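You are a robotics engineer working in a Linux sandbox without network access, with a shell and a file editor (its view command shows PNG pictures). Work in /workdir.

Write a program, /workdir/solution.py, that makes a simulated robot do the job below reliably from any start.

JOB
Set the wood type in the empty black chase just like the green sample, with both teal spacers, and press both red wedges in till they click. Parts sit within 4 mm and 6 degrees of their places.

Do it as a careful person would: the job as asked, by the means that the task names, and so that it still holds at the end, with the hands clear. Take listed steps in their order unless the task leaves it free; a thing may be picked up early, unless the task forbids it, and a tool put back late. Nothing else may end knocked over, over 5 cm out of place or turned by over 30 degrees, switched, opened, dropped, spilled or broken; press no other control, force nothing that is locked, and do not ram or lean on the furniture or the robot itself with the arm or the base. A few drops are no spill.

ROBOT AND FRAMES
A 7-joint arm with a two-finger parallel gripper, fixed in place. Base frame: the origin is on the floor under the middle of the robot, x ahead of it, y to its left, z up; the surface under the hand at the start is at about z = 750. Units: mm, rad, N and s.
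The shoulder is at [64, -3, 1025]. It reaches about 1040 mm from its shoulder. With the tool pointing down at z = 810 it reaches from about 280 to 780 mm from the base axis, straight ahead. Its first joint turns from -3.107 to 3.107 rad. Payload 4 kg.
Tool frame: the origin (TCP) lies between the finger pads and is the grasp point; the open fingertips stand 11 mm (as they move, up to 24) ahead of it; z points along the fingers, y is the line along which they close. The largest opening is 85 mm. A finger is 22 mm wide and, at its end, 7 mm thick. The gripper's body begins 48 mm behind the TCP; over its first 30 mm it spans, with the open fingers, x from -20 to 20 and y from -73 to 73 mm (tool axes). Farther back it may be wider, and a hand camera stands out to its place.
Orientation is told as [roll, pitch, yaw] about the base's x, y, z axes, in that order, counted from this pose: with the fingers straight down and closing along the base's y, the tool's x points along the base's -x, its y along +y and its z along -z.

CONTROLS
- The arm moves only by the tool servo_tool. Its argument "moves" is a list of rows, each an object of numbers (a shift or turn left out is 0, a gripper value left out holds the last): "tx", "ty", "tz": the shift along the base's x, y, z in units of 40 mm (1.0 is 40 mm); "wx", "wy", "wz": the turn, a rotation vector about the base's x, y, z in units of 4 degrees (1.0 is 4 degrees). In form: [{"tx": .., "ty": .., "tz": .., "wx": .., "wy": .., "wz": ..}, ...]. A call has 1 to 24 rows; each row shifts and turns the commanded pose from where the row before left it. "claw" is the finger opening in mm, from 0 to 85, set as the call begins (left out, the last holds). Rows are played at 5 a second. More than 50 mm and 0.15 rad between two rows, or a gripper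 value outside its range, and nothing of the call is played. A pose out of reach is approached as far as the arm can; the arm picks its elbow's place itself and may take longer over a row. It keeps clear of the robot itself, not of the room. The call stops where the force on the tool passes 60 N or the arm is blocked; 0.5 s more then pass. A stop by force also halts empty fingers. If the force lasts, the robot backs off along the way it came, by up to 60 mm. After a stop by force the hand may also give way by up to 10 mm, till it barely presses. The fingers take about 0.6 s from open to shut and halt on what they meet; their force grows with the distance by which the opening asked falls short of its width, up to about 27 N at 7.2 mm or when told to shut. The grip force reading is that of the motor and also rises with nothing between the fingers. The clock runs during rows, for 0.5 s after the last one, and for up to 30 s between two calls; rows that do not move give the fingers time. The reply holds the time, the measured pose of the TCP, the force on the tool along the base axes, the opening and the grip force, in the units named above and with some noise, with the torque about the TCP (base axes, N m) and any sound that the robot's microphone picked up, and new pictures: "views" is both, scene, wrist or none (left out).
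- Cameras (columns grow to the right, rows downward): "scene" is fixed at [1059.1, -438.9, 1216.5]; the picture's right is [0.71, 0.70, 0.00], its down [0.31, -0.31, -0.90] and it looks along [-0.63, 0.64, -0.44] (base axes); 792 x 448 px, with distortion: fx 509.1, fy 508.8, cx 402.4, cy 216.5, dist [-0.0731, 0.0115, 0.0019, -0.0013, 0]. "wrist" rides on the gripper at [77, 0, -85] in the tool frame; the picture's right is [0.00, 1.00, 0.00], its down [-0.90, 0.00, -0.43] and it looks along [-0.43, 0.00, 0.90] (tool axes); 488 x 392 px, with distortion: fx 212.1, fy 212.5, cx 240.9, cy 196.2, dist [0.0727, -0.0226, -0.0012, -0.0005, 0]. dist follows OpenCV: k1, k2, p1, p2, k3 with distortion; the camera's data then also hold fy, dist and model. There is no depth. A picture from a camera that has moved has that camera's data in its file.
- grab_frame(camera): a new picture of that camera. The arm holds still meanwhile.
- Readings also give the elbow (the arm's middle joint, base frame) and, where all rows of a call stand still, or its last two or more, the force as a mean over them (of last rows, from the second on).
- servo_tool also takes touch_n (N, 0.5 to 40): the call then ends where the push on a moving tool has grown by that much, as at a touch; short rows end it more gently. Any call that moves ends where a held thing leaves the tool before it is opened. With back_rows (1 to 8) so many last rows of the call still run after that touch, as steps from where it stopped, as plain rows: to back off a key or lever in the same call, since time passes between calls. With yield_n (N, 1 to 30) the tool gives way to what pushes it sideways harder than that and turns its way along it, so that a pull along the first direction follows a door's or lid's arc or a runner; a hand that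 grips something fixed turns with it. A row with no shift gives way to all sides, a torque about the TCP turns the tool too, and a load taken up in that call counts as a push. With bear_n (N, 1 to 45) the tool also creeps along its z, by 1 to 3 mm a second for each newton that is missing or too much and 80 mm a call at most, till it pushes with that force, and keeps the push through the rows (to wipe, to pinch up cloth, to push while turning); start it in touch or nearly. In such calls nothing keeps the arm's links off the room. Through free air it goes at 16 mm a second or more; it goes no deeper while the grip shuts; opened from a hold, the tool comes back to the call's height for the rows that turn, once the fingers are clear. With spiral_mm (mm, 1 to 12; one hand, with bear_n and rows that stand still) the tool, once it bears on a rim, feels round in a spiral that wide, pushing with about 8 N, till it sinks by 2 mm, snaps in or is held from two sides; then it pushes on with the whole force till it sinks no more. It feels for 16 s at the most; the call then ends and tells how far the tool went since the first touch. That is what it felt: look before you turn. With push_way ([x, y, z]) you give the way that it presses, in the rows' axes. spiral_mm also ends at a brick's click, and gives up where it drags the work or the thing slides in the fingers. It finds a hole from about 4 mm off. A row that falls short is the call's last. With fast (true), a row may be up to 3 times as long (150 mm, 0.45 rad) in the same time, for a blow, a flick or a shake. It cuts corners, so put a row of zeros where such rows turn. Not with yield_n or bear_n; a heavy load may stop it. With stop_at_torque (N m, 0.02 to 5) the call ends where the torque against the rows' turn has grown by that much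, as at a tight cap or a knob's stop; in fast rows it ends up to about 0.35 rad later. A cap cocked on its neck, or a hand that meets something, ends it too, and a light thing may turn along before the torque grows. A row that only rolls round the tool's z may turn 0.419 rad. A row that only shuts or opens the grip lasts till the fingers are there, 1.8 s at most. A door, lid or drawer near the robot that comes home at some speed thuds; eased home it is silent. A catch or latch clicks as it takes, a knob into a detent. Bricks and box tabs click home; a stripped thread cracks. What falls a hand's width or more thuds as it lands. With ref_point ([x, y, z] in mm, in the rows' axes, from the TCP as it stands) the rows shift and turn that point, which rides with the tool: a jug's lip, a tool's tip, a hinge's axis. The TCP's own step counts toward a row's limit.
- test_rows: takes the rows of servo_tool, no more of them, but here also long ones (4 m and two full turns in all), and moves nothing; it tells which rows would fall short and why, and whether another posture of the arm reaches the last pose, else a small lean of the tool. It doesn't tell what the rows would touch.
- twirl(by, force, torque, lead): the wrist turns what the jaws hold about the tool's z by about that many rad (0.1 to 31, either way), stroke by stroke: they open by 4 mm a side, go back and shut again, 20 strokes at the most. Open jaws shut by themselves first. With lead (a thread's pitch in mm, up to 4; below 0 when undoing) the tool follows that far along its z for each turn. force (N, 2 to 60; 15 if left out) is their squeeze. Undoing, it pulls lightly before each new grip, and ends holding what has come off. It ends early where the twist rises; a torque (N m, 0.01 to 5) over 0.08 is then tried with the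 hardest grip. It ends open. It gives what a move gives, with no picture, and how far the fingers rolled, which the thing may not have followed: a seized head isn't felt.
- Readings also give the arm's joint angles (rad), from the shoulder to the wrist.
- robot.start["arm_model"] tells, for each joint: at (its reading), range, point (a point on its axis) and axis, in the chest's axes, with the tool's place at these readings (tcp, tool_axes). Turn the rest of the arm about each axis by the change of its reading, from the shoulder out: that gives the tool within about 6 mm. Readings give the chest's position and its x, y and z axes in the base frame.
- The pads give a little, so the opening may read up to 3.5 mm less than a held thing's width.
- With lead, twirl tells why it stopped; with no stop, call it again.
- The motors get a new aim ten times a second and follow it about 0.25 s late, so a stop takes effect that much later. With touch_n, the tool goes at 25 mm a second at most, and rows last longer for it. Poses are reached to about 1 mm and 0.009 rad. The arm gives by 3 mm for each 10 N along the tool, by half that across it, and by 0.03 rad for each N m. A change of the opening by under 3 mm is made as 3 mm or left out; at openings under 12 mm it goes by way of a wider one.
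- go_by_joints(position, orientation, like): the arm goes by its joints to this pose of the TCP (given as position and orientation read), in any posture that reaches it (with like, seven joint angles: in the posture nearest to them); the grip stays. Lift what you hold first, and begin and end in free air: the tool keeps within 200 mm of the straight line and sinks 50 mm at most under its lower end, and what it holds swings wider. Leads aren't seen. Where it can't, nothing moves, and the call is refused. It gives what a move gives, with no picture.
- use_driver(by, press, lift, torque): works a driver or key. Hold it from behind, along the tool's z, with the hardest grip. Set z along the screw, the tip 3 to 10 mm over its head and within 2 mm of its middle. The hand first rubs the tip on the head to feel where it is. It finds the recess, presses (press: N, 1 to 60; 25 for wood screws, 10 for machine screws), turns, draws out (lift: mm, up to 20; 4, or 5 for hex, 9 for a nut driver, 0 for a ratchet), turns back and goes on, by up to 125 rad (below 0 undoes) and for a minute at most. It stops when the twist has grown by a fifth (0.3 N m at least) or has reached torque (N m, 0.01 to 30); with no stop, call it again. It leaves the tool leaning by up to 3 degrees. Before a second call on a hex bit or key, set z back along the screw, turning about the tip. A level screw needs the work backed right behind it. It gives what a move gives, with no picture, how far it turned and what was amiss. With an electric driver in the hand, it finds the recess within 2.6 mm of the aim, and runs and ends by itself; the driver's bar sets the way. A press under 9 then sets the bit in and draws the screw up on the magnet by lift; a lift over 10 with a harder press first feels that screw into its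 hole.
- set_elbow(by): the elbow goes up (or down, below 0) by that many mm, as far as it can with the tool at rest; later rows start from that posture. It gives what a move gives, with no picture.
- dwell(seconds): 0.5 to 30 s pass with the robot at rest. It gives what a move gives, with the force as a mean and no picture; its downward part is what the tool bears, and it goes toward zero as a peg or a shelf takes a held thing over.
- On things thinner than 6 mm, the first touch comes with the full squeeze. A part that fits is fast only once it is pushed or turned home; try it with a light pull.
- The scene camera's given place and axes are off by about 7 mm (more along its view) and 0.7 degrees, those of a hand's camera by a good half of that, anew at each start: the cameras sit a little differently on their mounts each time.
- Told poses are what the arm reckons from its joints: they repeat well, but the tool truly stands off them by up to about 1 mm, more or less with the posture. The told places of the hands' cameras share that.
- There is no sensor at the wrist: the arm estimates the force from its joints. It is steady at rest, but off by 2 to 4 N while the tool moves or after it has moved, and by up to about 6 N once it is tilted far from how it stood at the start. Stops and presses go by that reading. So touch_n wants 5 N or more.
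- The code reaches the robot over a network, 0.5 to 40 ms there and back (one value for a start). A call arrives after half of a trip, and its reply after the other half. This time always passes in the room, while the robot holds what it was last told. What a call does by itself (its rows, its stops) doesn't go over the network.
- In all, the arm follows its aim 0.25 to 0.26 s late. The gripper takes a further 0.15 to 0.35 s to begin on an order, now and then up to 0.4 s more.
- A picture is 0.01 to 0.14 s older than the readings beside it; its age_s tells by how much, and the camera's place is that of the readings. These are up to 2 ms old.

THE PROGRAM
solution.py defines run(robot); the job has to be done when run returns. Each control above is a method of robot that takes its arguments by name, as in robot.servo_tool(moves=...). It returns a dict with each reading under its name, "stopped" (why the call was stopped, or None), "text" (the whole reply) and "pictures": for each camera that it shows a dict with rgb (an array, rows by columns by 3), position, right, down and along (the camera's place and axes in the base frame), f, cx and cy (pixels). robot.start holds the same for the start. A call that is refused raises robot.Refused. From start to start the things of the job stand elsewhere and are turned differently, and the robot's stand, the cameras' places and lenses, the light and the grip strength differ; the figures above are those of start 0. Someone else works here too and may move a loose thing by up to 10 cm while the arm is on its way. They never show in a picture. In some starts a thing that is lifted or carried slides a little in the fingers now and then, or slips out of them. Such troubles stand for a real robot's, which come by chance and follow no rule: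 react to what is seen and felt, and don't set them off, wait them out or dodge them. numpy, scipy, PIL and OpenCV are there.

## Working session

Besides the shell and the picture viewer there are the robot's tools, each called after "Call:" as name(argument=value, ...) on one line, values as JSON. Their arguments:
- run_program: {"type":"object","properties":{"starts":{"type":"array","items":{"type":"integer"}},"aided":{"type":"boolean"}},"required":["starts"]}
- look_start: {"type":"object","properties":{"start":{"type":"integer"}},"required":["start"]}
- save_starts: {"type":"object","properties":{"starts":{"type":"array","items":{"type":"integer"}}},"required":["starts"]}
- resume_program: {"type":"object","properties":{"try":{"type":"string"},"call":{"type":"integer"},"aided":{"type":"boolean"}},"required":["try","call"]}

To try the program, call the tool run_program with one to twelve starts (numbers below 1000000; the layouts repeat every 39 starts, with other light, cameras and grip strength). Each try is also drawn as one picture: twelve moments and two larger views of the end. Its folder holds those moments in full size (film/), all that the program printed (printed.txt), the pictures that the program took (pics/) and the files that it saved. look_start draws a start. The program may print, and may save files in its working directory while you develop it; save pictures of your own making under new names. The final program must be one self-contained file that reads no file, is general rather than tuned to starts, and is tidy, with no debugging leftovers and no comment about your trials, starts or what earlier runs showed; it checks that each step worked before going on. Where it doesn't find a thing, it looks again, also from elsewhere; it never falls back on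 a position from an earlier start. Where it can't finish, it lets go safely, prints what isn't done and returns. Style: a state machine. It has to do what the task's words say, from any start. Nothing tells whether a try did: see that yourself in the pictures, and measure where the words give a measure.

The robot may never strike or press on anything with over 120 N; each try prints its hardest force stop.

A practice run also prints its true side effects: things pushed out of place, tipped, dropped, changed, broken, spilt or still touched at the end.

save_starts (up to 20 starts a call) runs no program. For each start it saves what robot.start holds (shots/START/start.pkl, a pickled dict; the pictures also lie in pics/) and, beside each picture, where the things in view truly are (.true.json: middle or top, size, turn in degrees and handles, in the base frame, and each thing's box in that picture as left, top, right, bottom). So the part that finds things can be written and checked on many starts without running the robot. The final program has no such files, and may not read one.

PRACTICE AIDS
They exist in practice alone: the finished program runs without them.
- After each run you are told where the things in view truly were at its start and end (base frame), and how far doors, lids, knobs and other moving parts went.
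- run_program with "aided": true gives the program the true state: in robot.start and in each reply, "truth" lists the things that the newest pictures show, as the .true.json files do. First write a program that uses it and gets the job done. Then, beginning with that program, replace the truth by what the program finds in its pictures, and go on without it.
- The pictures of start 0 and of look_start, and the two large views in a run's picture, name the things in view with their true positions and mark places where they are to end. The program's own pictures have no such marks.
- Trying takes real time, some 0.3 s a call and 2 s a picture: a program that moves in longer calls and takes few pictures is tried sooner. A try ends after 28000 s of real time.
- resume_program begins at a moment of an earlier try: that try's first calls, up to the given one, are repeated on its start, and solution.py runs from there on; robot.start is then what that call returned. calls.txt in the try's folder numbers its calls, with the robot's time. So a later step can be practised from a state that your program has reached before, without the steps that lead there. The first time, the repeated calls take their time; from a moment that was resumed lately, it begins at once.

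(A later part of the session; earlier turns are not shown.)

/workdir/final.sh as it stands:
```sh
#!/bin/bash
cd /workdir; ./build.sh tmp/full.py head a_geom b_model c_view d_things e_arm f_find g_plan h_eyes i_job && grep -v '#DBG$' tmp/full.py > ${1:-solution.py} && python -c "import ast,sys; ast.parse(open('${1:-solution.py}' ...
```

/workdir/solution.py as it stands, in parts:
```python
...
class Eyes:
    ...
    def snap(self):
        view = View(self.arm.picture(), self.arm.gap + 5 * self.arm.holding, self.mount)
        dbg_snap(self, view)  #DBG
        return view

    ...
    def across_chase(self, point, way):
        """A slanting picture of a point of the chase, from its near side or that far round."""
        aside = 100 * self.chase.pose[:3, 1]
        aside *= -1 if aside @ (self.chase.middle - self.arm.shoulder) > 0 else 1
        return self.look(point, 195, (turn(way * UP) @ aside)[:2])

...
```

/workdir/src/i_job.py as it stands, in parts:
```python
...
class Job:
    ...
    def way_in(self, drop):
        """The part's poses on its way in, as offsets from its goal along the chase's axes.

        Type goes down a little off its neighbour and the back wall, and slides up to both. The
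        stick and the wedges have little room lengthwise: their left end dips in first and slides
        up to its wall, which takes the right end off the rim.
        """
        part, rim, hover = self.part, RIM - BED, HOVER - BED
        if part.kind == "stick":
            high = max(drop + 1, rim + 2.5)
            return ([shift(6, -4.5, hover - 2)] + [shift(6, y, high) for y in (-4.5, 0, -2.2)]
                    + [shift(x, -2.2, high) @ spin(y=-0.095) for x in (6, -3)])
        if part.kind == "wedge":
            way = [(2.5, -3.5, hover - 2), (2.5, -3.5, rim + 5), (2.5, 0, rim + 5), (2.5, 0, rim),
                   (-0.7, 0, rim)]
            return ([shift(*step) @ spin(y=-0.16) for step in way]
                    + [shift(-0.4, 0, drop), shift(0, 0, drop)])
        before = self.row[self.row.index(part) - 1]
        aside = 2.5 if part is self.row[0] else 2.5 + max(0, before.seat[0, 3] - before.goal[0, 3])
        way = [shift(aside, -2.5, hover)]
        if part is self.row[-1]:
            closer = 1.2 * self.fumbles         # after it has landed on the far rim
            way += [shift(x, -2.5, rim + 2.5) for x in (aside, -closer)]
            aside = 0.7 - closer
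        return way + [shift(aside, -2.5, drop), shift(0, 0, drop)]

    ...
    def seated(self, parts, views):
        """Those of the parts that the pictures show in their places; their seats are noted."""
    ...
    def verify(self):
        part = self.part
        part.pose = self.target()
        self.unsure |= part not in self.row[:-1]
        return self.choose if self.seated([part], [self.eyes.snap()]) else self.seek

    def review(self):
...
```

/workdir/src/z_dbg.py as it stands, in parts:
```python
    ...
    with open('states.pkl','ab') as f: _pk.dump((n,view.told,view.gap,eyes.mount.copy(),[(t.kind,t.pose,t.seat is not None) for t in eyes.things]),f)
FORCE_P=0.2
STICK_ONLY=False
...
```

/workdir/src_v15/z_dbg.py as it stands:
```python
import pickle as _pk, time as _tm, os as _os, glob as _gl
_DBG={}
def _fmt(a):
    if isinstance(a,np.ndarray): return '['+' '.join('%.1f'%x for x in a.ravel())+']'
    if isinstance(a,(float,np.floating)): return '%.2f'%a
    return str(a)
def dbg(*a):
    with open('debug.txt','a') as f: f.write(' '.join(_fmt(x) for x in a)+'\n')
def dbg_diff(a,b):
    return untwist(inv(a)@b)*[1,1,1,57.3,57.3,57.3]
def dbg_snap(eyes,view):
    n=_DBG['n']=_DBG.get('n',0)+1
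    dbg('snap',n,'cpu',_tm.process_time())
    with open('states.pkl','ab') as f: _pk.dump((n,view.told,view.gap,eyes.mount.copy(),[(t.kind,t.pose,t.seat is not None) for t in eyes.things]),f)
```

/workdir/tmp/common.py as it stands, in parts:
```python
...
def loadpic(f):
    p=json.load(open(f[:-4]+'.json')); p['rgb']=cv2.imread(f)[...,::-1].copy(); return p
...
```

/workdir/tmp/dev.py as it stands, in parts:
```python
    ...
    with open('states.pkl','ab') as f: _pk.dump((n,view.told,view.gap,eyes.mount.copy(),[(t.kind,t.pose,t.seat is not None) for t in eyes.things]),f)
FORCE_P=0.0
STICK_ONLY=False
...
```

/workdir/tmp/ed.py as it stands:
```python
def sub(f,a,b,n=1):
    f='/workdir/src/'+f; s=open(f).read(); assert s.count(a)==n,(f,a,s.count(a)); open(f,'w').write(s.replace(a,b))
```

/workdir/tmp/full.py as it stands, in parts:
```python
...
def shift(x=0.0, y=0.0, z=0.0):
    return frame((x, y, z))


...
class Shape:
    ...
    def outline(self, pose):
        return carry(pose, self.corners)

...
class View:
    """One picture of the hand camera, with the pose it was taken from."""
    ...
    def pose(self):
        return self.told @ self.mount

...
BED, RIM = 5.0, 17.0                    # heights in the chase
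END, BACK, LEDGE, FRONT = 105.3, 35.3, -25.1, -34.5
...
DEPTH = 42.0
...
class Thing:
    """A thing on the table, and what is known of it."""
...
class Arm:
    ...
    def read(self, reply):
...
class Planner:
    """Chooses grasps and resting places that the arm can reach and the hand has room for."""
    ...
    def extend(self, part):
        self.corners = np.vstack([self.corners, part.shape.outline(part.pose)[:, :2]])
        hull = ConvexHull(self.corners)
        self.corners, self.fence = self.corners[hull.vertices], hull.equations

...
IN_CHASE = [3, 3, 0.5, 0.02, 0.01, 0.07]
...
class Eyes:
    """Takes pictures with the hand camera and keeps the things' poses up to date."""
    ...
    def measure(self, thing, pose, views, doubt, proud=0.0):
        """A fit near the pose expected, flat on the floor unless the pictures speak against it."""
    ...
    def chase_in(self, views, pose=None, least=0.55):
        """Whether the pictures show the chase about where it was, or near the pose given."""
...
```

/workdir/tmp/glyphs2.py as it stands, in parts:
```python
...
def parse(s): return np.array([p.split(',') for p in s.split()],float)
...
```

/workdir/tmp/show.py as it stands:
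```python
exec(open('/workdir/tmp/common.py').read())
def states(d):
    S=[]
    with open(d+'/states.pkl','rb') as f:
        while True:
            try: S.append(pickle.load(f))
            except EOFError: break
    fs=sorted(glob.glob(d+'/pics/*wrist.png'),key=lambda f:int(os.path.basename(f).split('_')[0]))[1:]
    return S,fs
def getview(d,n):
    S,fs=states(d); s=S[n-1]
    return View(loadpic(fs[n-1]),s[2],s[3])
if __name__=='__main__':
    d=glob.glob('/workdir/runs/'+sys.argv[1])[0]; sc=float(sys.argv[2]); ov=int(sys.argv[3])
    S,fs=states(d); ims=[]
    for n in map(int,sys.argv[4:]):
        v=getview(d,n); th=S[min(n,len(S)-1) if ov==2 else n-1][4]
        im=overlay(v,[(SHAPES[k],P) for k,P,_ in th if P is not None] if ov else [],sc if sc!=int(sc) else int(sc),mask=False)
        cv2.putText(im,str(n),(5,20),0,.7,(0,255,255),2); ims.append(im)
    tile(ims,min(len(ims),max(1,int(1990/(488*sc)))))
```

Call:
run_program(starts=[144,151,152,153,154,155,156,157])

```text
start 144: the program ran to its end; ended at 1505 s after 650 calls; force stops 0; side effects: none; picture: runs/027_start144/film.png
truly, at the start (base frame, mm): black chase middle [619.0, 99.0, 758.0], turned -44.0 degrees; letter d block middle [392.0, 151.0, 762.0], turned 10.0 degrees; letter g block middle [484.0, 357.0, 763.0], turned -166.0 degrees; letter s block middle [326.0, 451.0, 762.0], turned 80.0 degrees; letter a block middle [454.0, 236.0, 762.0], turned -63.0 degrees; letter n block middle [296.0, 306.0, 762.0], turned 173.0 degrees; letter e block middle [252.0, 413.0, 762.0], turned 175.0 degrees; letter r block middle [232.0, 256.0, 762.0], turned 111.0 degrees; spacing block middle [525.0, 5.0, 760.0], turned -100.0 degrees; spacing stick middle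 [701.0, -161.0, 760.0], turned -23.0 degrees; red wedge middle [589.0, -54.0, 756.0], turned -67.0 degrees; red wedge middle [781.0, 73.0, 756.0], turned 125.0 degrees; blue glued book block middle [136.0, 504.0, 786.0], turned 48.0 degrees; rust glued book block middle [134.0, 502.0, 762.0], turned 45.0 degrees; rubber stamp middle [290.0, 566.0, 789.0], turned -45.0 degrees; index card middle [201.0, 626.0, 750.0], turned -45.0 degrees
truly, at the end (base frame, mm): black chase middle [619.0, 99.0, 758.0], turned -44.0 degrees; letter d block middle [617.0, 120.0, 767.0], turned -44.0 degrees; letter g block middle [679.0, 60.0, 767.0], turned -44.0 degrees; letter s block middle [561.0, 173.0, 767.0], turned -44.0 degrees; letter a block middle [657.0, 82.0, 767.0], turned -44.0 degrees; letter n block middle [581.0, 155.0, 767.0], turned -44.0 degrees; letter e block middle [599.0, 137.0, 767.0], turned -44.0 degrees; letter r block middle [636.0, 102.0, 767.0], turned -44.0 degrees; spacing block middle [697.0, 43.0, 765.0], turned 136.0 degrees; spacing stick middle [609.0, 89.0, 765.0], turned -44.0 degrees; red wedge middle [560.0, 116.0, 767.0], turned -43.0 degrees; red wedge middle [639.0, 40.0, 767.0], turned 136.0 degrees; wooden paste brush middle [594.0, 325.0, 758.0], turned -43.0 degrees; red flat brush middle [760.0, 180.0, 758.0], turned -41.0 degrees; grey cover board middle [703.0, 350.0, 754.0], turned -42.0 degrees; cream cover board middle [824.0, 240.0, 754.0], turned -42.0 degrees
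truly, parts that move: right table drawer slides from 0 (shut) to 320 (open) mm: 0 at the start, 0 to 0 on the way, 0 at the end; left table drawer slides from 0 (shut) to 320 (open) mm: 0 at the start, 0 to 0 on the way, 0 at the end; wide green page turns from 156 (shut) to 15 (open) degrees: 15 at the start, 15 to 15 on the way, 15 at the end; magenta doily page turns from 155 (shut) to 13 (open) degrees: 13.3 at the start, 13.3 to 13.3 on the way, 13.3 at the end; title page turns from 154 (shut) to 12 (open) degrees: 11.5 at the start, 11.5 to 11.5 on the way, 11.5 at the end; journal front cover turns from 90 (shut) to 0 (open) degrees: 88.7 at the start, 88.7 to 88.7 on the way, 88.7 at the end; cream journal page turns from 89 (shut) to 5 (open) degrees: 88.9 at the start, 88.9 to 88.9 on the way, 88.9 at the end; lilac journal page turns from 89 (shut) to 7 (open) degrees: 89.2 at the start, 89.2 to 89.2 on the way, 89.2 at the end
carry: forced drop
carry: forced drop
carry: forced drop
carry: forced drop
carry: forced drop
Done.

start 151: the program ran to its end; ended at 1477 s after 608 calls; force stops 0; side effects: none; picture: runs/027_start151/film.png
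truly, at the start (base frame, mm): black chase middle [614.0, 311.0, 758.0], turned 25.0 degrees; letter d block middle [490.0, 570.0, 762.0], turned 109.0 degrees; letter g block middle [439.0, 490.0, 762.0], turned 91.0 degrees; letter s block middle [282.0, 544.0, 762.0], turned -55.0 degrees; letter a block middle [584.0, 482.0, 762.0], turned -151.0 degrees; letter n block middle [280.0, 636.0, 762.0], turned -100.0 degrees; letter e block middle [383.0, 541.0, 762.0], turned -32.0 degrees; letter r block middle [449.0, 396.0, 762.0], turned -70.0 degrees; spacing block middle [696.0, 186.0, 760.0], turned 163.0 degrees; spacing stick middle [794.0, 10.0, 760.0], turned 142.0 degrees; red wedge middle [644.0, 126.0, 756.0], turned 142.0 degrees; red wedge middle [774.0, 288.0, 756.0], turned 168.0 degrees; left table drawer middle [479.0, 550.0, 658.0], slid to 0.0 (shut 0.0, open 320.0)
truly, at the end (base frame, mm): black chase middle [614.0, 312.0, 758.0], turned 25.0 degrees; letter d block middle [593.0, 318.0, 767.0], turned 25.0 degrees; letter g block middle [672.0, 354.0, 767.0], turned 25.0 degrees; letter s block middle [523.0, 285.0, 767.0], turned 25.0 degrees; letter a block middle [644.0, 341.0, 767.0], turned 25.0 degrees; letter n block middle [548.0, 296.0, 767.0], turned 25.0 degrees; letter e block middle [571.0, 307.0, 767.0], turned 25.0 degrees; letter r block middle [618.0, 329.0, 767.0], turned 25.0 degrees; spacing block middle [693.0, 364.0, 765.0], turned -155.0 degrees; spacing stick middle [620.0, 299.0, 765.0], turned -155.0 degrees; red wedge middle [675.0, 310.0, 767.0], turned -155.0 degrees; red wedge middle [576.0, 263.0, 767.0], turned 25.0 degrees; red flat brush middle [830.0, 392.0, 758.0], turned -41.0 degrees; wooden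 paste brush middle [664.0, 537.0, 758.0], turned -43.0 degrees; left table drawer middle [479.0, 550.0, 658.0], slid to 0.0 (shut 0.0, open 320.0); cream cover board middle [894.0, 452.0, 754.0], turned -42.0 degrees
truly, parts that move: left table drawer slides from 0 (shut) to 320 (open) mm: 0 at the start, 0 to 0 on the way, 0 at the end; right table drawer slides from 0 (shut) to 320 (open) mm: 0 at the start, 0 to 0 on the way, 0 at the end
carry: the arm did not get there (stopped in row 8: the held thing left the tool; the commanded pose is now the measured one)
carry: forced drop
carry: the arm did not get there (stopped in row 5: the held thing left the tool; the commanded pose is now the measured one)
carry: forced drop
carry: forced drop
carry: forced drop
carry: forced drop
Done.

start 152: the program ran to its end; ended at 1387 s after 579 calls; force stops 0; side effects: none; picture: runs/027_start152/film.png
truly, at the start (base frame, mm): black chase middle [598.0, 358.0, 758.0], turned -51.0 degrees; letter d block middle [299.0, 550.0, 762.0], turned 100.0 degrees; letter g block middle [377.0, 459.0, 762.0], turned 168.0 degrees; letter s block middle [215.0, 529.0, 762.0], turned 76.0 degrees; letter a block middle [444.0, 436.0, 762.0], turned 146.0 degrees; letter n block middle [426.0, 353.0, 762.0], turned -66.0 degrees; letter e block middle [481.0, 539.0, 762.0], turned 0.0 degrees; letter r block middle [300.0, 645.0, 762.0], turned 2.0 degrees; spacing block middle [605.0, 162.0, 760.0], turned 59.0 degrees; spacing stick middle [719.0, 44.0, 760.0], turned -65.0 degrees; red wedge middle [500.0, 268.0, 756.0], turned 156.0 degrees; red wedge middle [783.0, 212.0, 756.0], turned 78.0 degrees
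truly, at the end (base frame, mm): black chase middle [598.0, 358.0, 758.0], turned -51.0 degrees; letter d block middle [599.0, 379.0, 767.0], turned -51.0 degrees; letter g block middle [653.0, 312.0, 767.0], turned -51.0 degrees; letter s block middle [551.0, 439.0, 767.0], turned -51.0 degrees; letter a block middle [634.0, 336.0, 767.0], turned -51.0 degrees; letter n block middle [568.0, 418.0, 767.0], turned -51.0 degrees; letter e block middle [584.0, 398.0, 767.0], turned -51.0 degrees; letter r block middle [616.0, 358.0, 767.0], turned -51.0 degrees; spacing block middle [667.0, 293.0, 765.0], turned 129.0 degrees; spacing stick middle [587.0, 349.0, 765.0], turned 129.0 degrees; red wedge middle [610.0, 297.0, 767.0], turned -52.0 degrees; red wedge middle [542.0, 383.0, 767.0], turned -51.0 degrees; red flat brush middle [759.0, 392.0, 758.0], turned -41.0 degrees; wooden paste brush middle [593.0, 537.0, 758.0], turned -43.0 degrees; cream cover board middle [824.0, 452.0, 754.0], turned -42.0 degrees; grey cover board middle [703.0, 562.0, 754.0], turned -42.0 degrees
truly, parts that move: right table drawer slides from 0 (shut) to 320 (open) mm: 0 at the start, 0 to 0 on the way, 0 at the end
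carry: forced drop
carry: forced drop
carry: forced drop
carry: forced drop
carry: forced drop
carry: forced drop
Done.

start 153: the program ran to its end; ended at 1495 s after 613 calls; force stops 0; side effects: none; picture: runs/027_start153/film.png
truly, at the start (base frame, mm): black chase middle [571.0, 169.0, 758.0], turned 144.0 degrees; letter d block middle [276.0, 460.0, 762.0], turned -55.0 degrees; letter g block middle [315.0, 555.0, 763.0], turned -124.0 degrees; letter s block middle [455.0, 351.0, 762.0], turned 81.0 degrees; letter a block middle [504.0, 86.0, 762.0], turned 27.0 degrees; letter n block middle [275.0, 350.0, 762.0], turned -104.0 degrees; letter e block middle [379.0, 402.0, 762.0], turned 5.0 degrees; letter r block middle [326.0, 177.0, 762.0], turned -21.0 degrees; spacing block middle [580.0, 22.0, 760.0], turned 41.0 degrees; spacing stick middle [588.0, -74.0, 760.0], turned -30.0 degrees; red wedge middle [676.0, -23.0, 756.0], turned 154.0 degrees; red wedge middle [730.0, 78.0, 756.0], turned 102.0 degrees; wooden paste brush middle [543.0, 399.0, 758.0], turned -44.0 degrees
truly, at the end (base frame, mm): black chase middle [571.0, 169.0, 758.0], turned 144.0 degrees; letter d block middle [576.0, 148.0, 767.0], turned 144.0 degrees; letter g block middle [506.0, 199.0, 767.0], turned 144.0 degrees; letter s block middle [638.0, 102.0, 767.0], turned 144.0 degrees; letter a block middle [531.0, 181.0, 767.0], turned 144.0 degrees; letter n block middle [616.0, 118.0, 767.0], turned 144.0 degrees; letter e block middle [595.0, 134.0, 767.0], turned 144.0 degrees; letter r block middle [554.0, 164.0, 767.0], turned 144.0 degrees; spacing block middle [487.0, 213.0, 765.0], turned -36.0 degrees; spacing stick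 middle [579.0, 180.0, 765.0], turned 144.0 degrees; red wedge middle [543.0, 224.0, 767.0], turned 144.0 degrees; red wedge middle [632.0, 159.0, 767.0], turned -37.0 degrees; red flat brush middle [707.0, 252.0, 758.0], turned -42.0 degrees; wooden paste brush middle [543.0, 399.0, 758.0], turned -44.0 degrees; cream cover board middle [772.0, 311.0, 754.0], turned -43.0 degrees; grey cover board middle [653.0, 423.0, 754.0], turned -43.0 degrees
truly, parts that move: right table drawer slides from 0 (shut) to 320 (open) mm: 0 at the start, 0 to 0 on the way, 0 at the end; left table drawer slides from 0 (shut) to 320 (open) mm: 0 at the start, 0 to 0 on the way, 0 at the end
carry: forced drop
carry: forced drop
carry: forced drop
carry: forced drop
set_down: the wedge did not get down to the table
carry: forced drop
Done.

start 154: the program ran to its end; ended at 1153 s after 482 calls; force stops 0; side effects: none; picture: runs/027_start154/film.png
truly, at the start (base frame, mm): black chase middle [553.0, 313.0, 758.0], turned -45.0 degrees; letter d block middle [193.0, 566.0, 762.0], turned -47.0 degrees; letter g block middle [415.0, 311.0, 762.0], turned 83.0 degrees; letter s block middle [682.0, 317.0, 762.0], turned 32.0 degrees; letter a block middle [198.0, 464.0, 762.0], turned 18.0 degrees; letter n block middle [329.0, 651.0, 764.0], turned -167.0 degrees; letter e block middle [357.0, 444.0, 762.0], turned -108.0 degrees; letter r block middle [335.0, 512.0, 762.0], turned 72.0 degrees; spacing block middle [563.0, 84.0, 760.0], turned -136.0 degrees; spacing stick middle [682.0, -1.0, 760.0], turned -42.0 degrees; red wedge middle [718.0, 153.0, 756.0], turned -37.0 degrees; red wedge middle [508.0, 176.0, 756.0], turned -110.0 degrees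; blue glued book block middle [101.0, 681.0, 786.0], turned 48.0 degrees; rust glued book block middle [99.0, 679.0, 762.0], turned 45.0 degrees; rubber stamp middle [254.0, 743.0, 789.0], turned -45.0 degrees; bone folder middle [431.0, 644.0, 756.0], turned -37.0 degrees
truly, at the end (base frame, mm): black chase middle [553.0, 313.0, 758.0], turned -45.0 degrees; letter d block middle [551.0, 334.0, 767.0], turned -45.0 degrees; letter g block middle [612.0, 273.0, 767.0], turned -45.0 degrees; letter s block middle [497.0, 389.0, 767.0], turned -45.0 degrees; letter a block middle [591.0, 295.0, 767.0], turned -45.0 degrees; letter n block middle [516.0, 370.0, 767.0], turned -45.0 degrees; letter e block middle [534.0, 351.0, 767.0], turned -45.0 degrees; letter r block middle [570.0, 315.0, 767.0], turned -45.0 degrees; spacing block middle [630.0, 256.0, 765.0], turned -45.0 degrees; spacing stick middle [543.0, 303.0, 765.0], turned -45.0 degrees; red wedge middle [572.0, 254.0, 767.0], turned -45.0 degrees; red wedge middle [494.0, 332.0, 767.0], turned -44.0 degrees; red flat brush middle [724.0, 357.0, 758.0], turned -41.0 degrees; wooden paste brush middle [558.0, 502.0, 758.0], turned -43.0 degrees; cream cover board middle [788.0, 417.0, 754.0], turned -42.0 degrees; grey cover board middle [668.0, 527.0, 754.0], turned -42.0 degrees
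truly, parts that move: punch lever turns from 0 (shut) to 13 (open) degrees: -0 at the start, -0 to -0 on the way, -0 at the end
carry: forced drop
carry: forced drop
carry: forced drop
carry: forced drop
carry: forced drop
Done.

start 155: the program ran to its end; ended at 1911 s after 774 calls; force stops 0; side effects: none; picture: runs/027_start155/film.png
truly, at the start (base frame, mm): black chase middle [659.0, 207.0, 758.0], turned -45.0 degrees; letter d block middle [569.0, 423.0, 763.0], turned 1.0 degrees; letter g block middle [444.0, 447.0, 762.0], turned -96.0 degrees; letter s block middle [485.0, 163.0, 762.0], turned 161.0 degrees; letter a block middle [487.0, 351.0, 762.0], turned -108.0 degrees; letter n block middle [379.0, 371.0, 762.0], turned 30.0 degrees; letter e block middle [374.0, 270.0, 762.0], turned -113.0 degrees; letter r block middle [449.0, 291.0, 762.0], turned 150.0 degrees; spacing block middle [789.0, 216.0, 760.0], turned 77.0 degrees; spacing stick middle [599.0, 75.0, 760.0], turned -14.0 degrees; red wedge middle [752.0, -76.0, 756.0], turned -166.0 degrees; red wedge middle [828.0, 128.0, 756.0], turned -156.0 degrees
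truly, at the end (base frame, mm): black chase middle [659.0, 207.0, 758.0], turned -45.0 degrees; letter d block middle [657.0, 228.0, 767.0], turned -45.0 degrees; letter g block middle [719.0, 167.0, 767.0], turned -45.0 degrees; letter s block middle [603.0, 283.0, 767.0], turned -45.0 degrees; letter a block middle [697.0, 189.0, 767.0], turned -45.0 degrees; letter n block middle [622.0, 264.0, 767.0], turned -45.0 degrees; letter e block middle [640.0, 245.0, 767.0], turned -45.0 degrees; letter r block middle [676.0, 209.0, 767.0], turned -45.0 degrees; spacing block middle [735.0, 150.0, 765.0], turned 135.0 degrees; spacing stick middle [649.0, 197.0, 765.0], turned 135.0 degrees; red wedge middle [678.0, 148.0, 767.0], turned -45.0 degrees; red wedge middle [600.0, 226.0, 767.0], turned -45.0 degrees; red flat brush middle [841.0, 247.0, 758.0], turned -42.0 degrees; wooden paste brush middle [676.0, 394.0, 758.0], turned -44.0 degrees; cream cover board middle [906.0, 306.0, 754.0], turned -43.0 degrees; grey cover board middle [787.0, 418.0, 754.0], turned -43.0 degrees
carry: forced drop
carry: forced drop
carry: forced drop
carry: forced drop
carry: forced drop
carry: forced drop
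Done.

start 156: the program ran to its end; ended at 939 s after 415 calls; force stops 0; side effects: none; picture: runs/027_start156/film.png
truly, at the start (base frame, mm): black chase middle [567.0, 219.0, 758.0], turned -65.0 degrees; letter d block middle [348.0, 232.0, 762.0], turned 7.0 degrees; letter g block middle [437.0, 418.0, 762.0], turned -22.0 degrees; letter s block middle [250.0, 353.0, 762.0], turned -121.0 degrees; letter a block middle [269.0, 417.0, 762.0], turned 111.0 degrees; letter n block middle [204.0, 538.0, 762.0], turned 126.0 degrees; letter e block middle [333.0, 343.0, 762.0], turned -50.0 degrees; letter r block middle [406.0, 327.0, 762.0], turned 109.0 degrees; spacing block middle [554.0, 47.0, 760.0], turned 173.0 degrees; spacing stick middle [663.0, -56.0, 760.0], turned -52.0 degrees; red wedge middle [464.0, 154.0, 756.0], turned 149.0 degrees; red wedge middle [791.0, 121.0, 756.0], turned 115.0 degrees; blue glued book block middle [101.0, 610.0, 786.0], turned 48.0 degrees; rust glued book block middle [99.0, 608.0, 762.0], turned 45.0 degrees; rubber stamp middle [255.0, 672.0, 789.0], turned -45.0 degrees; bone folder middle [431.0, 573.0, 756.0], turned -37.0 degrees
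truly, at the end (base frame, mm): black chase middle [567.0, 219.0, 758.0], turned -65.0 degrees; letter d block middle [572.0, 239.0, 767.0], turned -65.0 degrees; letter g block middle [609.0, 161.0, 767.0], turned -65.0 degrees; letter s block middle [539.0, 309.0, 767.0], turned -65.0 degrees; letter a block middle [596.0, 189.0, 767.0], turned -65.0 degrees; letter n block middle [551.0, 285.0, 767.0], turned -65.0 degrees; letter e block middle [562.0, 261.0, 767.0], turned -65.0 degrees; letter r block middle [584.0, 215.0, 767.0], turned -65.0 degrees; spacing block middle [619.0, 140.0, 765.0], turned -65.0 degrees; spacing stick middle [554.0, 213.0, 765.0], turned -65.0 degrees; red wedge middle [565.0, 157.0, 767.0], turned -65.0 degrees; red wedge middle [518.0, 256.0, 767.0], turned -65.0 degrees; red flat brush middle [724.0, 286.0, 758.0], turned -41.0 degrees; wooden paste brush middle [558.0, 431.0, 758.0], turned -43.0 degrees; cream cover board middle [788.0, 346.0, 754.0], turned -42.0 degrees; grey cover board middle [668.0, 456.0, 754.0], turned -42.0 degrees
truly, parts that move: punch lever turns from 0 (shut) to 13 (open) degrees: -0 at the start, -0 to -0 on the way, -0 at the end
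grip: the jaws did not get the D
carry: forced drop
carry: forced drop
Done.

start 157: the program ran to its end; ended at 1236 s after 518 calls; force stops 0; side effects: none; picture: runs/027_start157/film.png
truly, at the start (base frame, mm): black chase middle [682.0, 207.0, 758.0], turned -43.0 degrees; letter d block middle [465.0, 451.0, 762.0], turned -144.0 degrees; letter g block middle [543.0, 331.0, 762.0], turned 45.0 degrees; letter s block middle [373.0, 399.0, 762.0], turned 173.0 degrees; letter a block middle [446.0, 367.0, 762.0], turned -167.0 degrees; letter n block middle [400.0, 313.0, 762.0], turned 58.0 degrees; letter e block middle [473.0, 294.0, 762.0], turned -155.0 degrees; letter r block middle [565.0, 103.0, 762.0], turned -115.0 degrees; spacing block middle [507.0, 153.0, 760.0], turned 6.0 degrees; spacing stick middle [705.0, 3.0, 760.0], turned -42.0 degrees; red wedge middle [798.0, 24.0, 756.0], turned 139.0 degrees; red wedge middle [572.0, 169.0, 756.0], turned 125.0 degrees; wooden paste brush middle [664.0, 396.0, 758.0], turned -43.0 degrees; bone folder middle [537.0, 538.0, 756.0], turned -37.0 degrees; paste dish middle [664.0, 509.0, 762.0], turned -45.0 degrees; grey cover board middle [774.0, 421.0, 754.0], turned -42.0 degrees
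truly, at the end (base frame, mm): black chase middle [682.0, 207.0, 758.0], turned -43.0 degrees; letter d block middle [680.0, 228.0, 767.0], turned -43.0 degrees; letter g block middle [743.0, 169.0, 767.0], turned -43.0 degrees; letter s block middle [624.0, 281.0, 767.0], turned -43.0 degrees; letter a block middle [721.0, 190.0, 767.0], turned -43.0 degrees; letter n block middle [643.0, 262.0, 767.0], turned -43.0 degrees; letter e block middle [662.0, 245.0, 767.0], turned -43.0 degrees; letter r block middle [700.0, 210.0, 767.0], turned -43.0 degrees; spacing block middle [760.0, 153.0, 765.0], turned 137.0 degrees; spacing stick middle [673.0, 196.0, 765.0], turned 137.0 degrees; red wedge middle [623.0, 224.0, 767.0], turned -43.0 degrees; red wedge middle [704.0, 149.0, 767.0], turned -43.0 degrees; red flat brush middle [830.0, 251.0, 758.0], turned -41.0 degrees; wooden paste brush middle [664.0, 396.0, 758.0], turned -43.0 degrees; cream cover board middle [894.0, 311.0, 754.0], turned -42.0 degrees; grey cover board middle [774.0, 421.0, 754.0], turned -42.0 degrees
truly, parts that move: punch lever turns from 0 (shut) to 13 (open) degrees: -0 at the start, -0 to -0 on the way, -0 at the end
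carry: forced drop
carry: forced drop
carry: forced drop
Done.
```

```bash
cd /workdir; python tmp/health.py '027*' | sed 's/rev:[A-Za-z]*(0.00,0.00,0.00) //g; s/ends:[A-RT-Z]\[[^]]*\] //g' | cut -c1-560; grep -c "== nudge" runs/027*/debug.txt | tr '\n' ' '; grep -h "^overhang" runs/027*/debug.txt | awk '{printf "%d ", $2}' | cut -c1-400
```

```text
027_start144 cpu 405 surv 2 seek:N seek:E seek:E seek:block seek:block seek:stick ends:stick[0.875, 0.904] seek:wedge chase(0.59,302)
027_start151 cpu 436 surv 1 seek:N seek:N streak -0.05 -0.06 seek:D seek:block seek:block seek:stick ends:stick[0.938, 0.939] ends:wedge[0.87, 0.853] seek:wedge seek:wedge
027_start152 cpu 359 surv 1 seek:E rev:S(0.93,0.93,0.00) seek:A rev:S(0.86,0.77,0.00) seek:G seek:block seek:stick rev:S(1.00,0.00,0.00) loc:wedge(0.40,0.41,0.47) seek:wedge seek:wedge rev:S(0.62,0.00,0.00)
027_start153 cpu 417 surv 1 app:D(0.46,0.12,1.00) seek:D seek:D seek:D seek:R seek:block seek:stick seek:stick off:stick(8.06) off:stick(6.13) off:stick(11.18) seek:stick off:stick(11.60) seek:wedge ends:wedge[0.893, 0.905]
027_start154 cpu 353 surv 1 seek:D seek:A seek:A seek:block seek:stick seek:stick rev:block(1.00,0.00,0.00) seek:wedge seek:wedge rev:block(1.00,0.00,0.00) rev:S(0.00,0.00,0.00)
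027_start155 cpu 552 surv 1 seek:D seek:D seek:R hand:R(0.49) loc:R(0.52,0.55,0.00) seek:R app:R(0.72,0.25,1.00) seek:R seek:R hand:R(0.55) loc:R(0.49,0.51,0.00) seek:R seek:block refind 0.46 [1.1 0.3 0.6 -0.0 0.8 -0.2] seek:stick ver:stick(0.63,0.63,0.95) seek:wedge seek:wedge seek:wedge seek:wedge
027_start156 cpu 232 surv 1 seek:D seek:D seek:block seek:stick
027_start157 cpu 317 surv 1 off:E(3.27) seek:block seek:block seek:stick seek:stick seek:wedge off:stick(4.90)
runs/027_start144/debug.txt:0 runs/027_start151/debug.txt:0 runs/027_start152/debug.txt:0 runs/027_start153/debug.txt:0 runs/027_start154/debug.txt:0 runs/027_start155/debug.txt:0 runs/027_start156/debug.txt:0 runs/027_start157/debug.txt:0 -80 2 -3 2 -1 1 -5 1 80 80 -46 -80 -40 -80 -43 -80 -26 -36 -80 -1 -1 -1 -80 -3 -80 -80 -11 -52 3 -6 -79 -64 -1 -1 -1 -1 -80 -1 80 80 -80 -80 -80 80 2 -2 -1 2 -3 80 -80 80 80 -80 12 -1 1 2 2 2 1 -1 2 -2 80 -80 -1 -1 -1 1 1 -2 1 -1 5 2 -17 17 -1 80 1 -80 1 -80 1 -1 1 2 -1 1 1 -1 80 -80 1 1 1 -2 -2 2 2 14 80 -80 -1 1 79 1 3 -3 -78 76 73 -80 2 -1 -1 2 2 10 2 -3 -2 1 5 -2 2 2 80 -1 1 -80 1 16 1 -1 1 -8
```

```bash
cd /workdir && f(){ awk '/== locate stick/{f=1} f' runs/$1/debug.txt | grep -v "^ hunt\|^overhang\|^measure [SNEDRAG] \|^seat [A-Z]\|^chase\|block\|^spot\|^carry at\|== choose\|== carry\|== inspect\|== approach\|== plan_step\|^press\|measure wedge\|^ends\|== grip\|^plan" | sed 's/ cpu.*//; s/stopped in row.*tool /STOP /' | cut -c1-115 | awk '/^snap/{s=$2; next} {if(s){printf "[%s] ", s; s=""} print}' | awk '/== insert stick/{g=1} g' | head -$2; }; f 027_start153 24; echo; f 027_start155 14; echo; f 027_start157 14
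```

```text
== insert stick
drop 13.47
leg [5.5 -5.0 14.4 -0.1 -0.0 -0.2] [0.5 -0.2 0.1] None [0.1 -3.2 2.6]
leg [6.9 -0.3 14.3 -0.1 -0.0 -0.2] [-0.9 0.1 0.2] None [1.7 0.5 0.5]
leg [4.4 -1.3 13.9 0.2 0.2 0.1] [1.5 0.7 0.4] None [-0.2 -2.5 1.4]
leg [6.3 -2.3 18.3 0.1 -5.5 0.1] [-0.6 -0.3 -3.6] None [0.1 0.3 4.1]
REPLY STOP got None t 799.60 [639.3 140.7 800.9] 13.90
leg [1.9 -3.3 17.3 0.1 -5.6 0.3] [-5.0 -1.4 -2.1] None [1.9 -1.1 1.6]
== verify stick
[94] measure stick 1 flat sup 0.92 0.93 191 worst 0.92 col 1.00 d [0.2 -1.2 0.2 -0.0 -0.2 0.3]
seat stick 1.85 [0.2 -1.2 0.2 -0.0 -0.2 0.3]
== review stick
[95] measure stick 1 flat sup 0.88 0.94 186 worst 0.91 col 1.00 d [0.6 -4.9 0.2 -0.2 -0.0 -1.7]
seat stick 8.06 [0.6 -4.9 0.2 -0.2 -0.0 -1.7]
[96] measure stick 1 flat sup 0.77 0.80 206 worst 0.76 col 1.00 d [0.7 2.0 0.1 0.3 -0.1 2.2]
seat stick 6.13 [0.7 2.0 0.1 0.3 -0.1 2.2]
[97] measure stick 1 FREE sup 0.89 0.97 177 worst 0.97 col 1.00 d [8.8 -4.2 1.0 -3.1 -2.3 -0.1]
seat stick 11.18 [8.8 -4.2 1.0 -3.1 -2.3 -0.1]
== locate stick
== seek stick
[101] measure stick 4 FREE sup 0.57 0.92 928 worst 0.90 col 1.00 d [1.5 -1.8 5.5 -1.5 -3.2 0.4]
seat stick 11.60 [1.5 -1.8 5.5 -1.5 -3.2 0.4]
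measure stick 4 FREE sup 0.59 0.92 1015 worst 0.86 col 1.00 d [-0.1 -1.2 -0.0 -3.5 -0.1 0.0]
measure stick 4 FREE sup 0.59 0.92 1015 worst 0.85 col 1.00 d [-0.0 -0.0 -0.0 -0.1 -0.0 -0.0]

== insert stick
drop 14.25
leg [-6.3 4.6 15.8 0.3 -0.3 -0.0] [0.4 -0.0 -0.5] None [0.2 -0.1 -0.2]
leg [-6.2 1.1 14.9 0.1 0.2 0.0] [0.1 1.0 0.3] None [-0.4 -1.3 -1.8]
leg [-6.3 1.4 14.8 -0.3 0.1 -0.3] [0.2 -0.6 0.4] None [-0.7 -2.6 -0.8]
leg [-5.5 3.0 14.5 0.1 5.0 -0.1] [-0.3 0.8 0.8] None [-0.4 -1.2 -0.8]
leg [0.5 1.9 16.0 -0.2 5.9 0.2] [2.3 -0.2 -0.6] None [3.3 -4.7 -0.7]
== verify stick
[152] measure stick 1 flat sup 0.63 0.63 164 worst 0.63 col 0.95 d [0.1 -0.8 0.2 0.0 0.0 -0.5]
seat stick 1.73 [0.1 -0.8 0.2 0.0 0.0 -0.5]
== review stick
[153] measure stick 1 FREE sup 0.68 0.90 222 worst 0.88 col 1.00 d [1.2 -0.7 -0.2 1.8 1.1 0.3]
seat stick 3.19 [1.2 -0.7 -0.2 1.8 1.1 0.3]
== locate wedge

== insert stick
drop 11.19
leg [-6.1 4.1 14.3 -0.5 -0.1 0.0] [0.2 -0.1 0.2] None [-0.5 1.4 0.9]
leg [-6.2 0.9 14.1 0.0 -0.2 0.0] [0.3 0.9 0.4] None [-0.5 1.8 0.4]
leg [-6.3 1.9 14.4 0.2 0.3 0.0] [0.1 -0.5 0.1] None [-0.3 1.6 -0.4]
leg [-5.8 2.2 14.8 -0.2 5.3 -0.1] [-0.1 0.1 -0.3] None [1.1 2.4 -2.4]
leg [0.6 2.4 15.2 0.1 5.7 -0.3] [2.2 0.1 -0.5] None [4.7 1.2 -2.1]
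== verify stick
[92] measure stick 1 flat sup 0.95 0.95 182 worst 0.95 col 1.00 d [-0.1 -2.3 -0.1 -0.0 0.1 -0.1]
seat stick 2.49 [-0.1 -2.3 -0.1 -0.0 0.1 -0.1]
== review stick
[93] measure stick 1 flat sup 0.96 0.99 224 worst 0.98 col 1.00 d [0.1 -2.0 -0.0 -0.1 0.0 -0.2]
seat stick 2.38 [0.1 -2.0 -0.0 -0.1 0.0 -0.2]
== locate wedge
```

```bash
cd /workdir && cat > tmp/two.py <<'EOF'
exec(open('/workdir/tmp/show.py').read().split("if __name__")[0])
log=[]
def dbg(*a):
    if a[0]=='measure': log.append(a)
for g in sys.argv[1:]:
  for d in sorted(glob.glob('/workdir/runs/'+g)):
    L=open(d+'/debug.txt').read().split('\n'); S,fs=states(d); n=0; res=[]
    for i,l in enumerate(L):
        if l.startswith('snap'): n=int(l.split()[1])
        if l.startswith('== verify stick') and n+2<len(S):
            views=[View(loadpic(fs[k-1]),S[k-1][2],S[k-1][3]) for k in (n+1,n+2)]
            things=[]
            for kk,P,st in S[n][4]:
                t=Thing(kk); t.pose=P; t.seat=inv(S[n][4][0][1])@P if st else None; things.append(t)
            pl=Planner(None,things); eyes=Eyes(None,pl,things[0]); pl.extend(things[0])
            part=[t for t in things if t.kind=='stick'][0]
            ok=eyes.chase_in(views)
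            goal=things[0].pose@shift(0,BACK-DEPTH-.2-6.9,BED)
            f=eyes.measure(part,goal,views,IN_CHASE); a=log[-1]
            off=norm(part.shape.outline(f.pose)-part.shape.outline(goal),axis=1).max() if f else 99
            res.append('%d:%s %s %.2f/%.2f off %.1f'%(n+1,'' if ok else 'NOCHASE',a[3],a[5],a[6],off))
    print(d[-12:],' | '.join(res))
EOF
(OMP_NUM_THREADS=1 python tmp/two.py '027*' '026*' '023*11[0-7]' > tmp/r1.txt & OMP_NUM_THREADS=1 python tmp/two.py '025*' '024*' > tmp/r2.txt; wait); cat tmp/r1.txt tmp/r2.txt | sed 's/_start/_/' | paste - - -
```

```text
027_144 129: FREE 0.72/0.92 off 1.9	027_151 119: flat 0.99/0.99 off 2.8	027_152 108: flat 0.97/0.97 off 2.1
027_153 94: FREE 0.60/0.72 off 8.0 | 107: flat 0.98/0.98 off 3.7	027_154 89: flat 0.96/0.97 off 2.1	027_155 152: FREE 0.65/0.87 off 1.6
027_156 78: flat 0.94/0.96 off 2.2	027_157 92: flat 0.96/0.98 off 2.4	026_143 108: flat 0.98/0.98 off 3.6
026_144 	026_145 92: flat 0.95/0.97 off 2.3	026_146 182: flat 0.98/0.98 off 3.0
026_147 158: flat 0.95/0.96 off 3.7	026_148 121: flat 0.99/0.98 off 1.8	026_149 108: flat 0.99/0.99 off 3.9
026_150 68: FREE 0.55/0.73 off 32.1 | 102: FREE 0.62/0.95 off 3.8	023_110 75: FREE 0.71/1.00 off 3.0	023_112 58: flat 0.97/0.97 off 2.5
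023_114 55: flat 0.98/0.98 off 3.2	023_115 87: flat 0.93/0.98 off 4.1	023_116 55: flat 0.86/0.88 off 1.3
023_117 61: flat 0.98/0.98 off 3.6	025_135 73: flat 0.93/0.94 off 2.6	025_136 108: flat 0.95/0.96 off 2.0
025_137 75: FREE 0.89/0.98 off 3.0	025_138 69: flat 0.97/0.96 off 2.6	025_139 118: flat 0.98/0.97 off 3.8
025_140 126: flat 0.94/0.96 off 3.1	025_141 108: flat 0.94/0.97 off 3.0	025_142 91: flat 0.98/0.98 off 3.6
024_123 67: flat 0.98/0.94 off 3.5	024_124 70: flat 0.97/0.97 off 3.0	024_125 71: flat 0.96/0.97 off 2.3
024_126 56: flat 0.98/0.98 off 2.5	024_127 65: flat 0.97/0.97 off 3.3	024_128 75: flat 0.87/0.85 off 2.3
024_129 67: flat 0.99/0.99 off 2.7	024_130 85: flat 0.82/0.86 off 3.2	024_131 55: flat 0.99/0.99 off 3.5
024_132 67: flat 0.96/0.97 off 2.5	024_133 58: flat 0.99/0.97 off 2.7	024_134 55: flat 0.97/0.97 off 2.2
```

```bash
cd /workdir && python - <<'EOF'
exec(open('/workdir/tmp/ed.py').read())
sub('i_job.py','''        return self.choose if self.seated([part], [self.eyes.snap()]) else self.seek
''','''        views = [self.eyes.snap()]
        if part.kind == "stick":        # an end that lies on the rim does not show in one picture
            views += [self.eyes.across_chase(part.middle, way) for way in (np.pi, 0)]
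        return self.choose if self.seated([part], views) else self.seek
''')
sub('i_job.py','''            closer = 1.2 * self.fumbles         # after it has landed on the far rim
''','''            closer = 1.2 * self.fumbles         # in case the far rim was in its way
''')
sub('z_dbg.py',"FORCE_P=0.2","FORCE_P=0.0")
EOF
./final.sh; awk 'length>100' solution.py; grep -n "dbg\|STICK_ONLY\|DBG\|open(" solution.py; wc -l solution.py; python - <<'EOF'
import ast,re
src=open('/workdir/solution.py').read(); T=ast.parse(src)
defs=set()
for n in ast.walk(T):
    if isinstance(n,(ast.FunctionDef,ast.ClassDef)): defs.add(n.name)
    if isinstance(n,ast.Name) and isinstance(n.ctx,ast.Store): defs.add(n.id)
    if isinstance(n,ast.Attribute) and isinstance(n.ctx,ast.Store): defs.add(n.attr)
    if isinstance(n,ast.alias): defs.add(n.asname or n.name)
used={n.id for n in ast.walk(T) if isinstance(n,ast.Name) and isinstance(n.ctx,ast.Load)}|{n.attr for n in ast.walk(T) if isinstance(n,ast.Attribute) and isinstance(n.ctx,ast.Load)}
print('unused:',defs-used)
for f in ast.walk(T):
    if isinstance(f,ast.FunctionDef):
        st={n.id for n in ast.walk(f) if isinstance(n,ast.Name) and isinstance(n.ctx,ast.Store)}|{a.arg for a in f.args.args}
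        ld={n.id for n in ast.walk(f) if isinstance(n,ast.Name) and isinstance(n.ctx,ast.Load)}
        if st-ld-{'_','self'}: print(f.name,st-ld)
EOF
grep -n -A4 "def wake" solution.py; grep -n -i "start\b\|trial\|runs\b" solution.py | grep "#\|\"\"\""
```

```text
1876 solution.py
unused: {'__init__', '_'}
1499:    def wake(self):
1500-        self.arm.unwind()
1501-        return self.survey
1502-
1503-    def survey(self):
184:        """The edge points in the base frame; ink runs down the sides that face the eye."""
```

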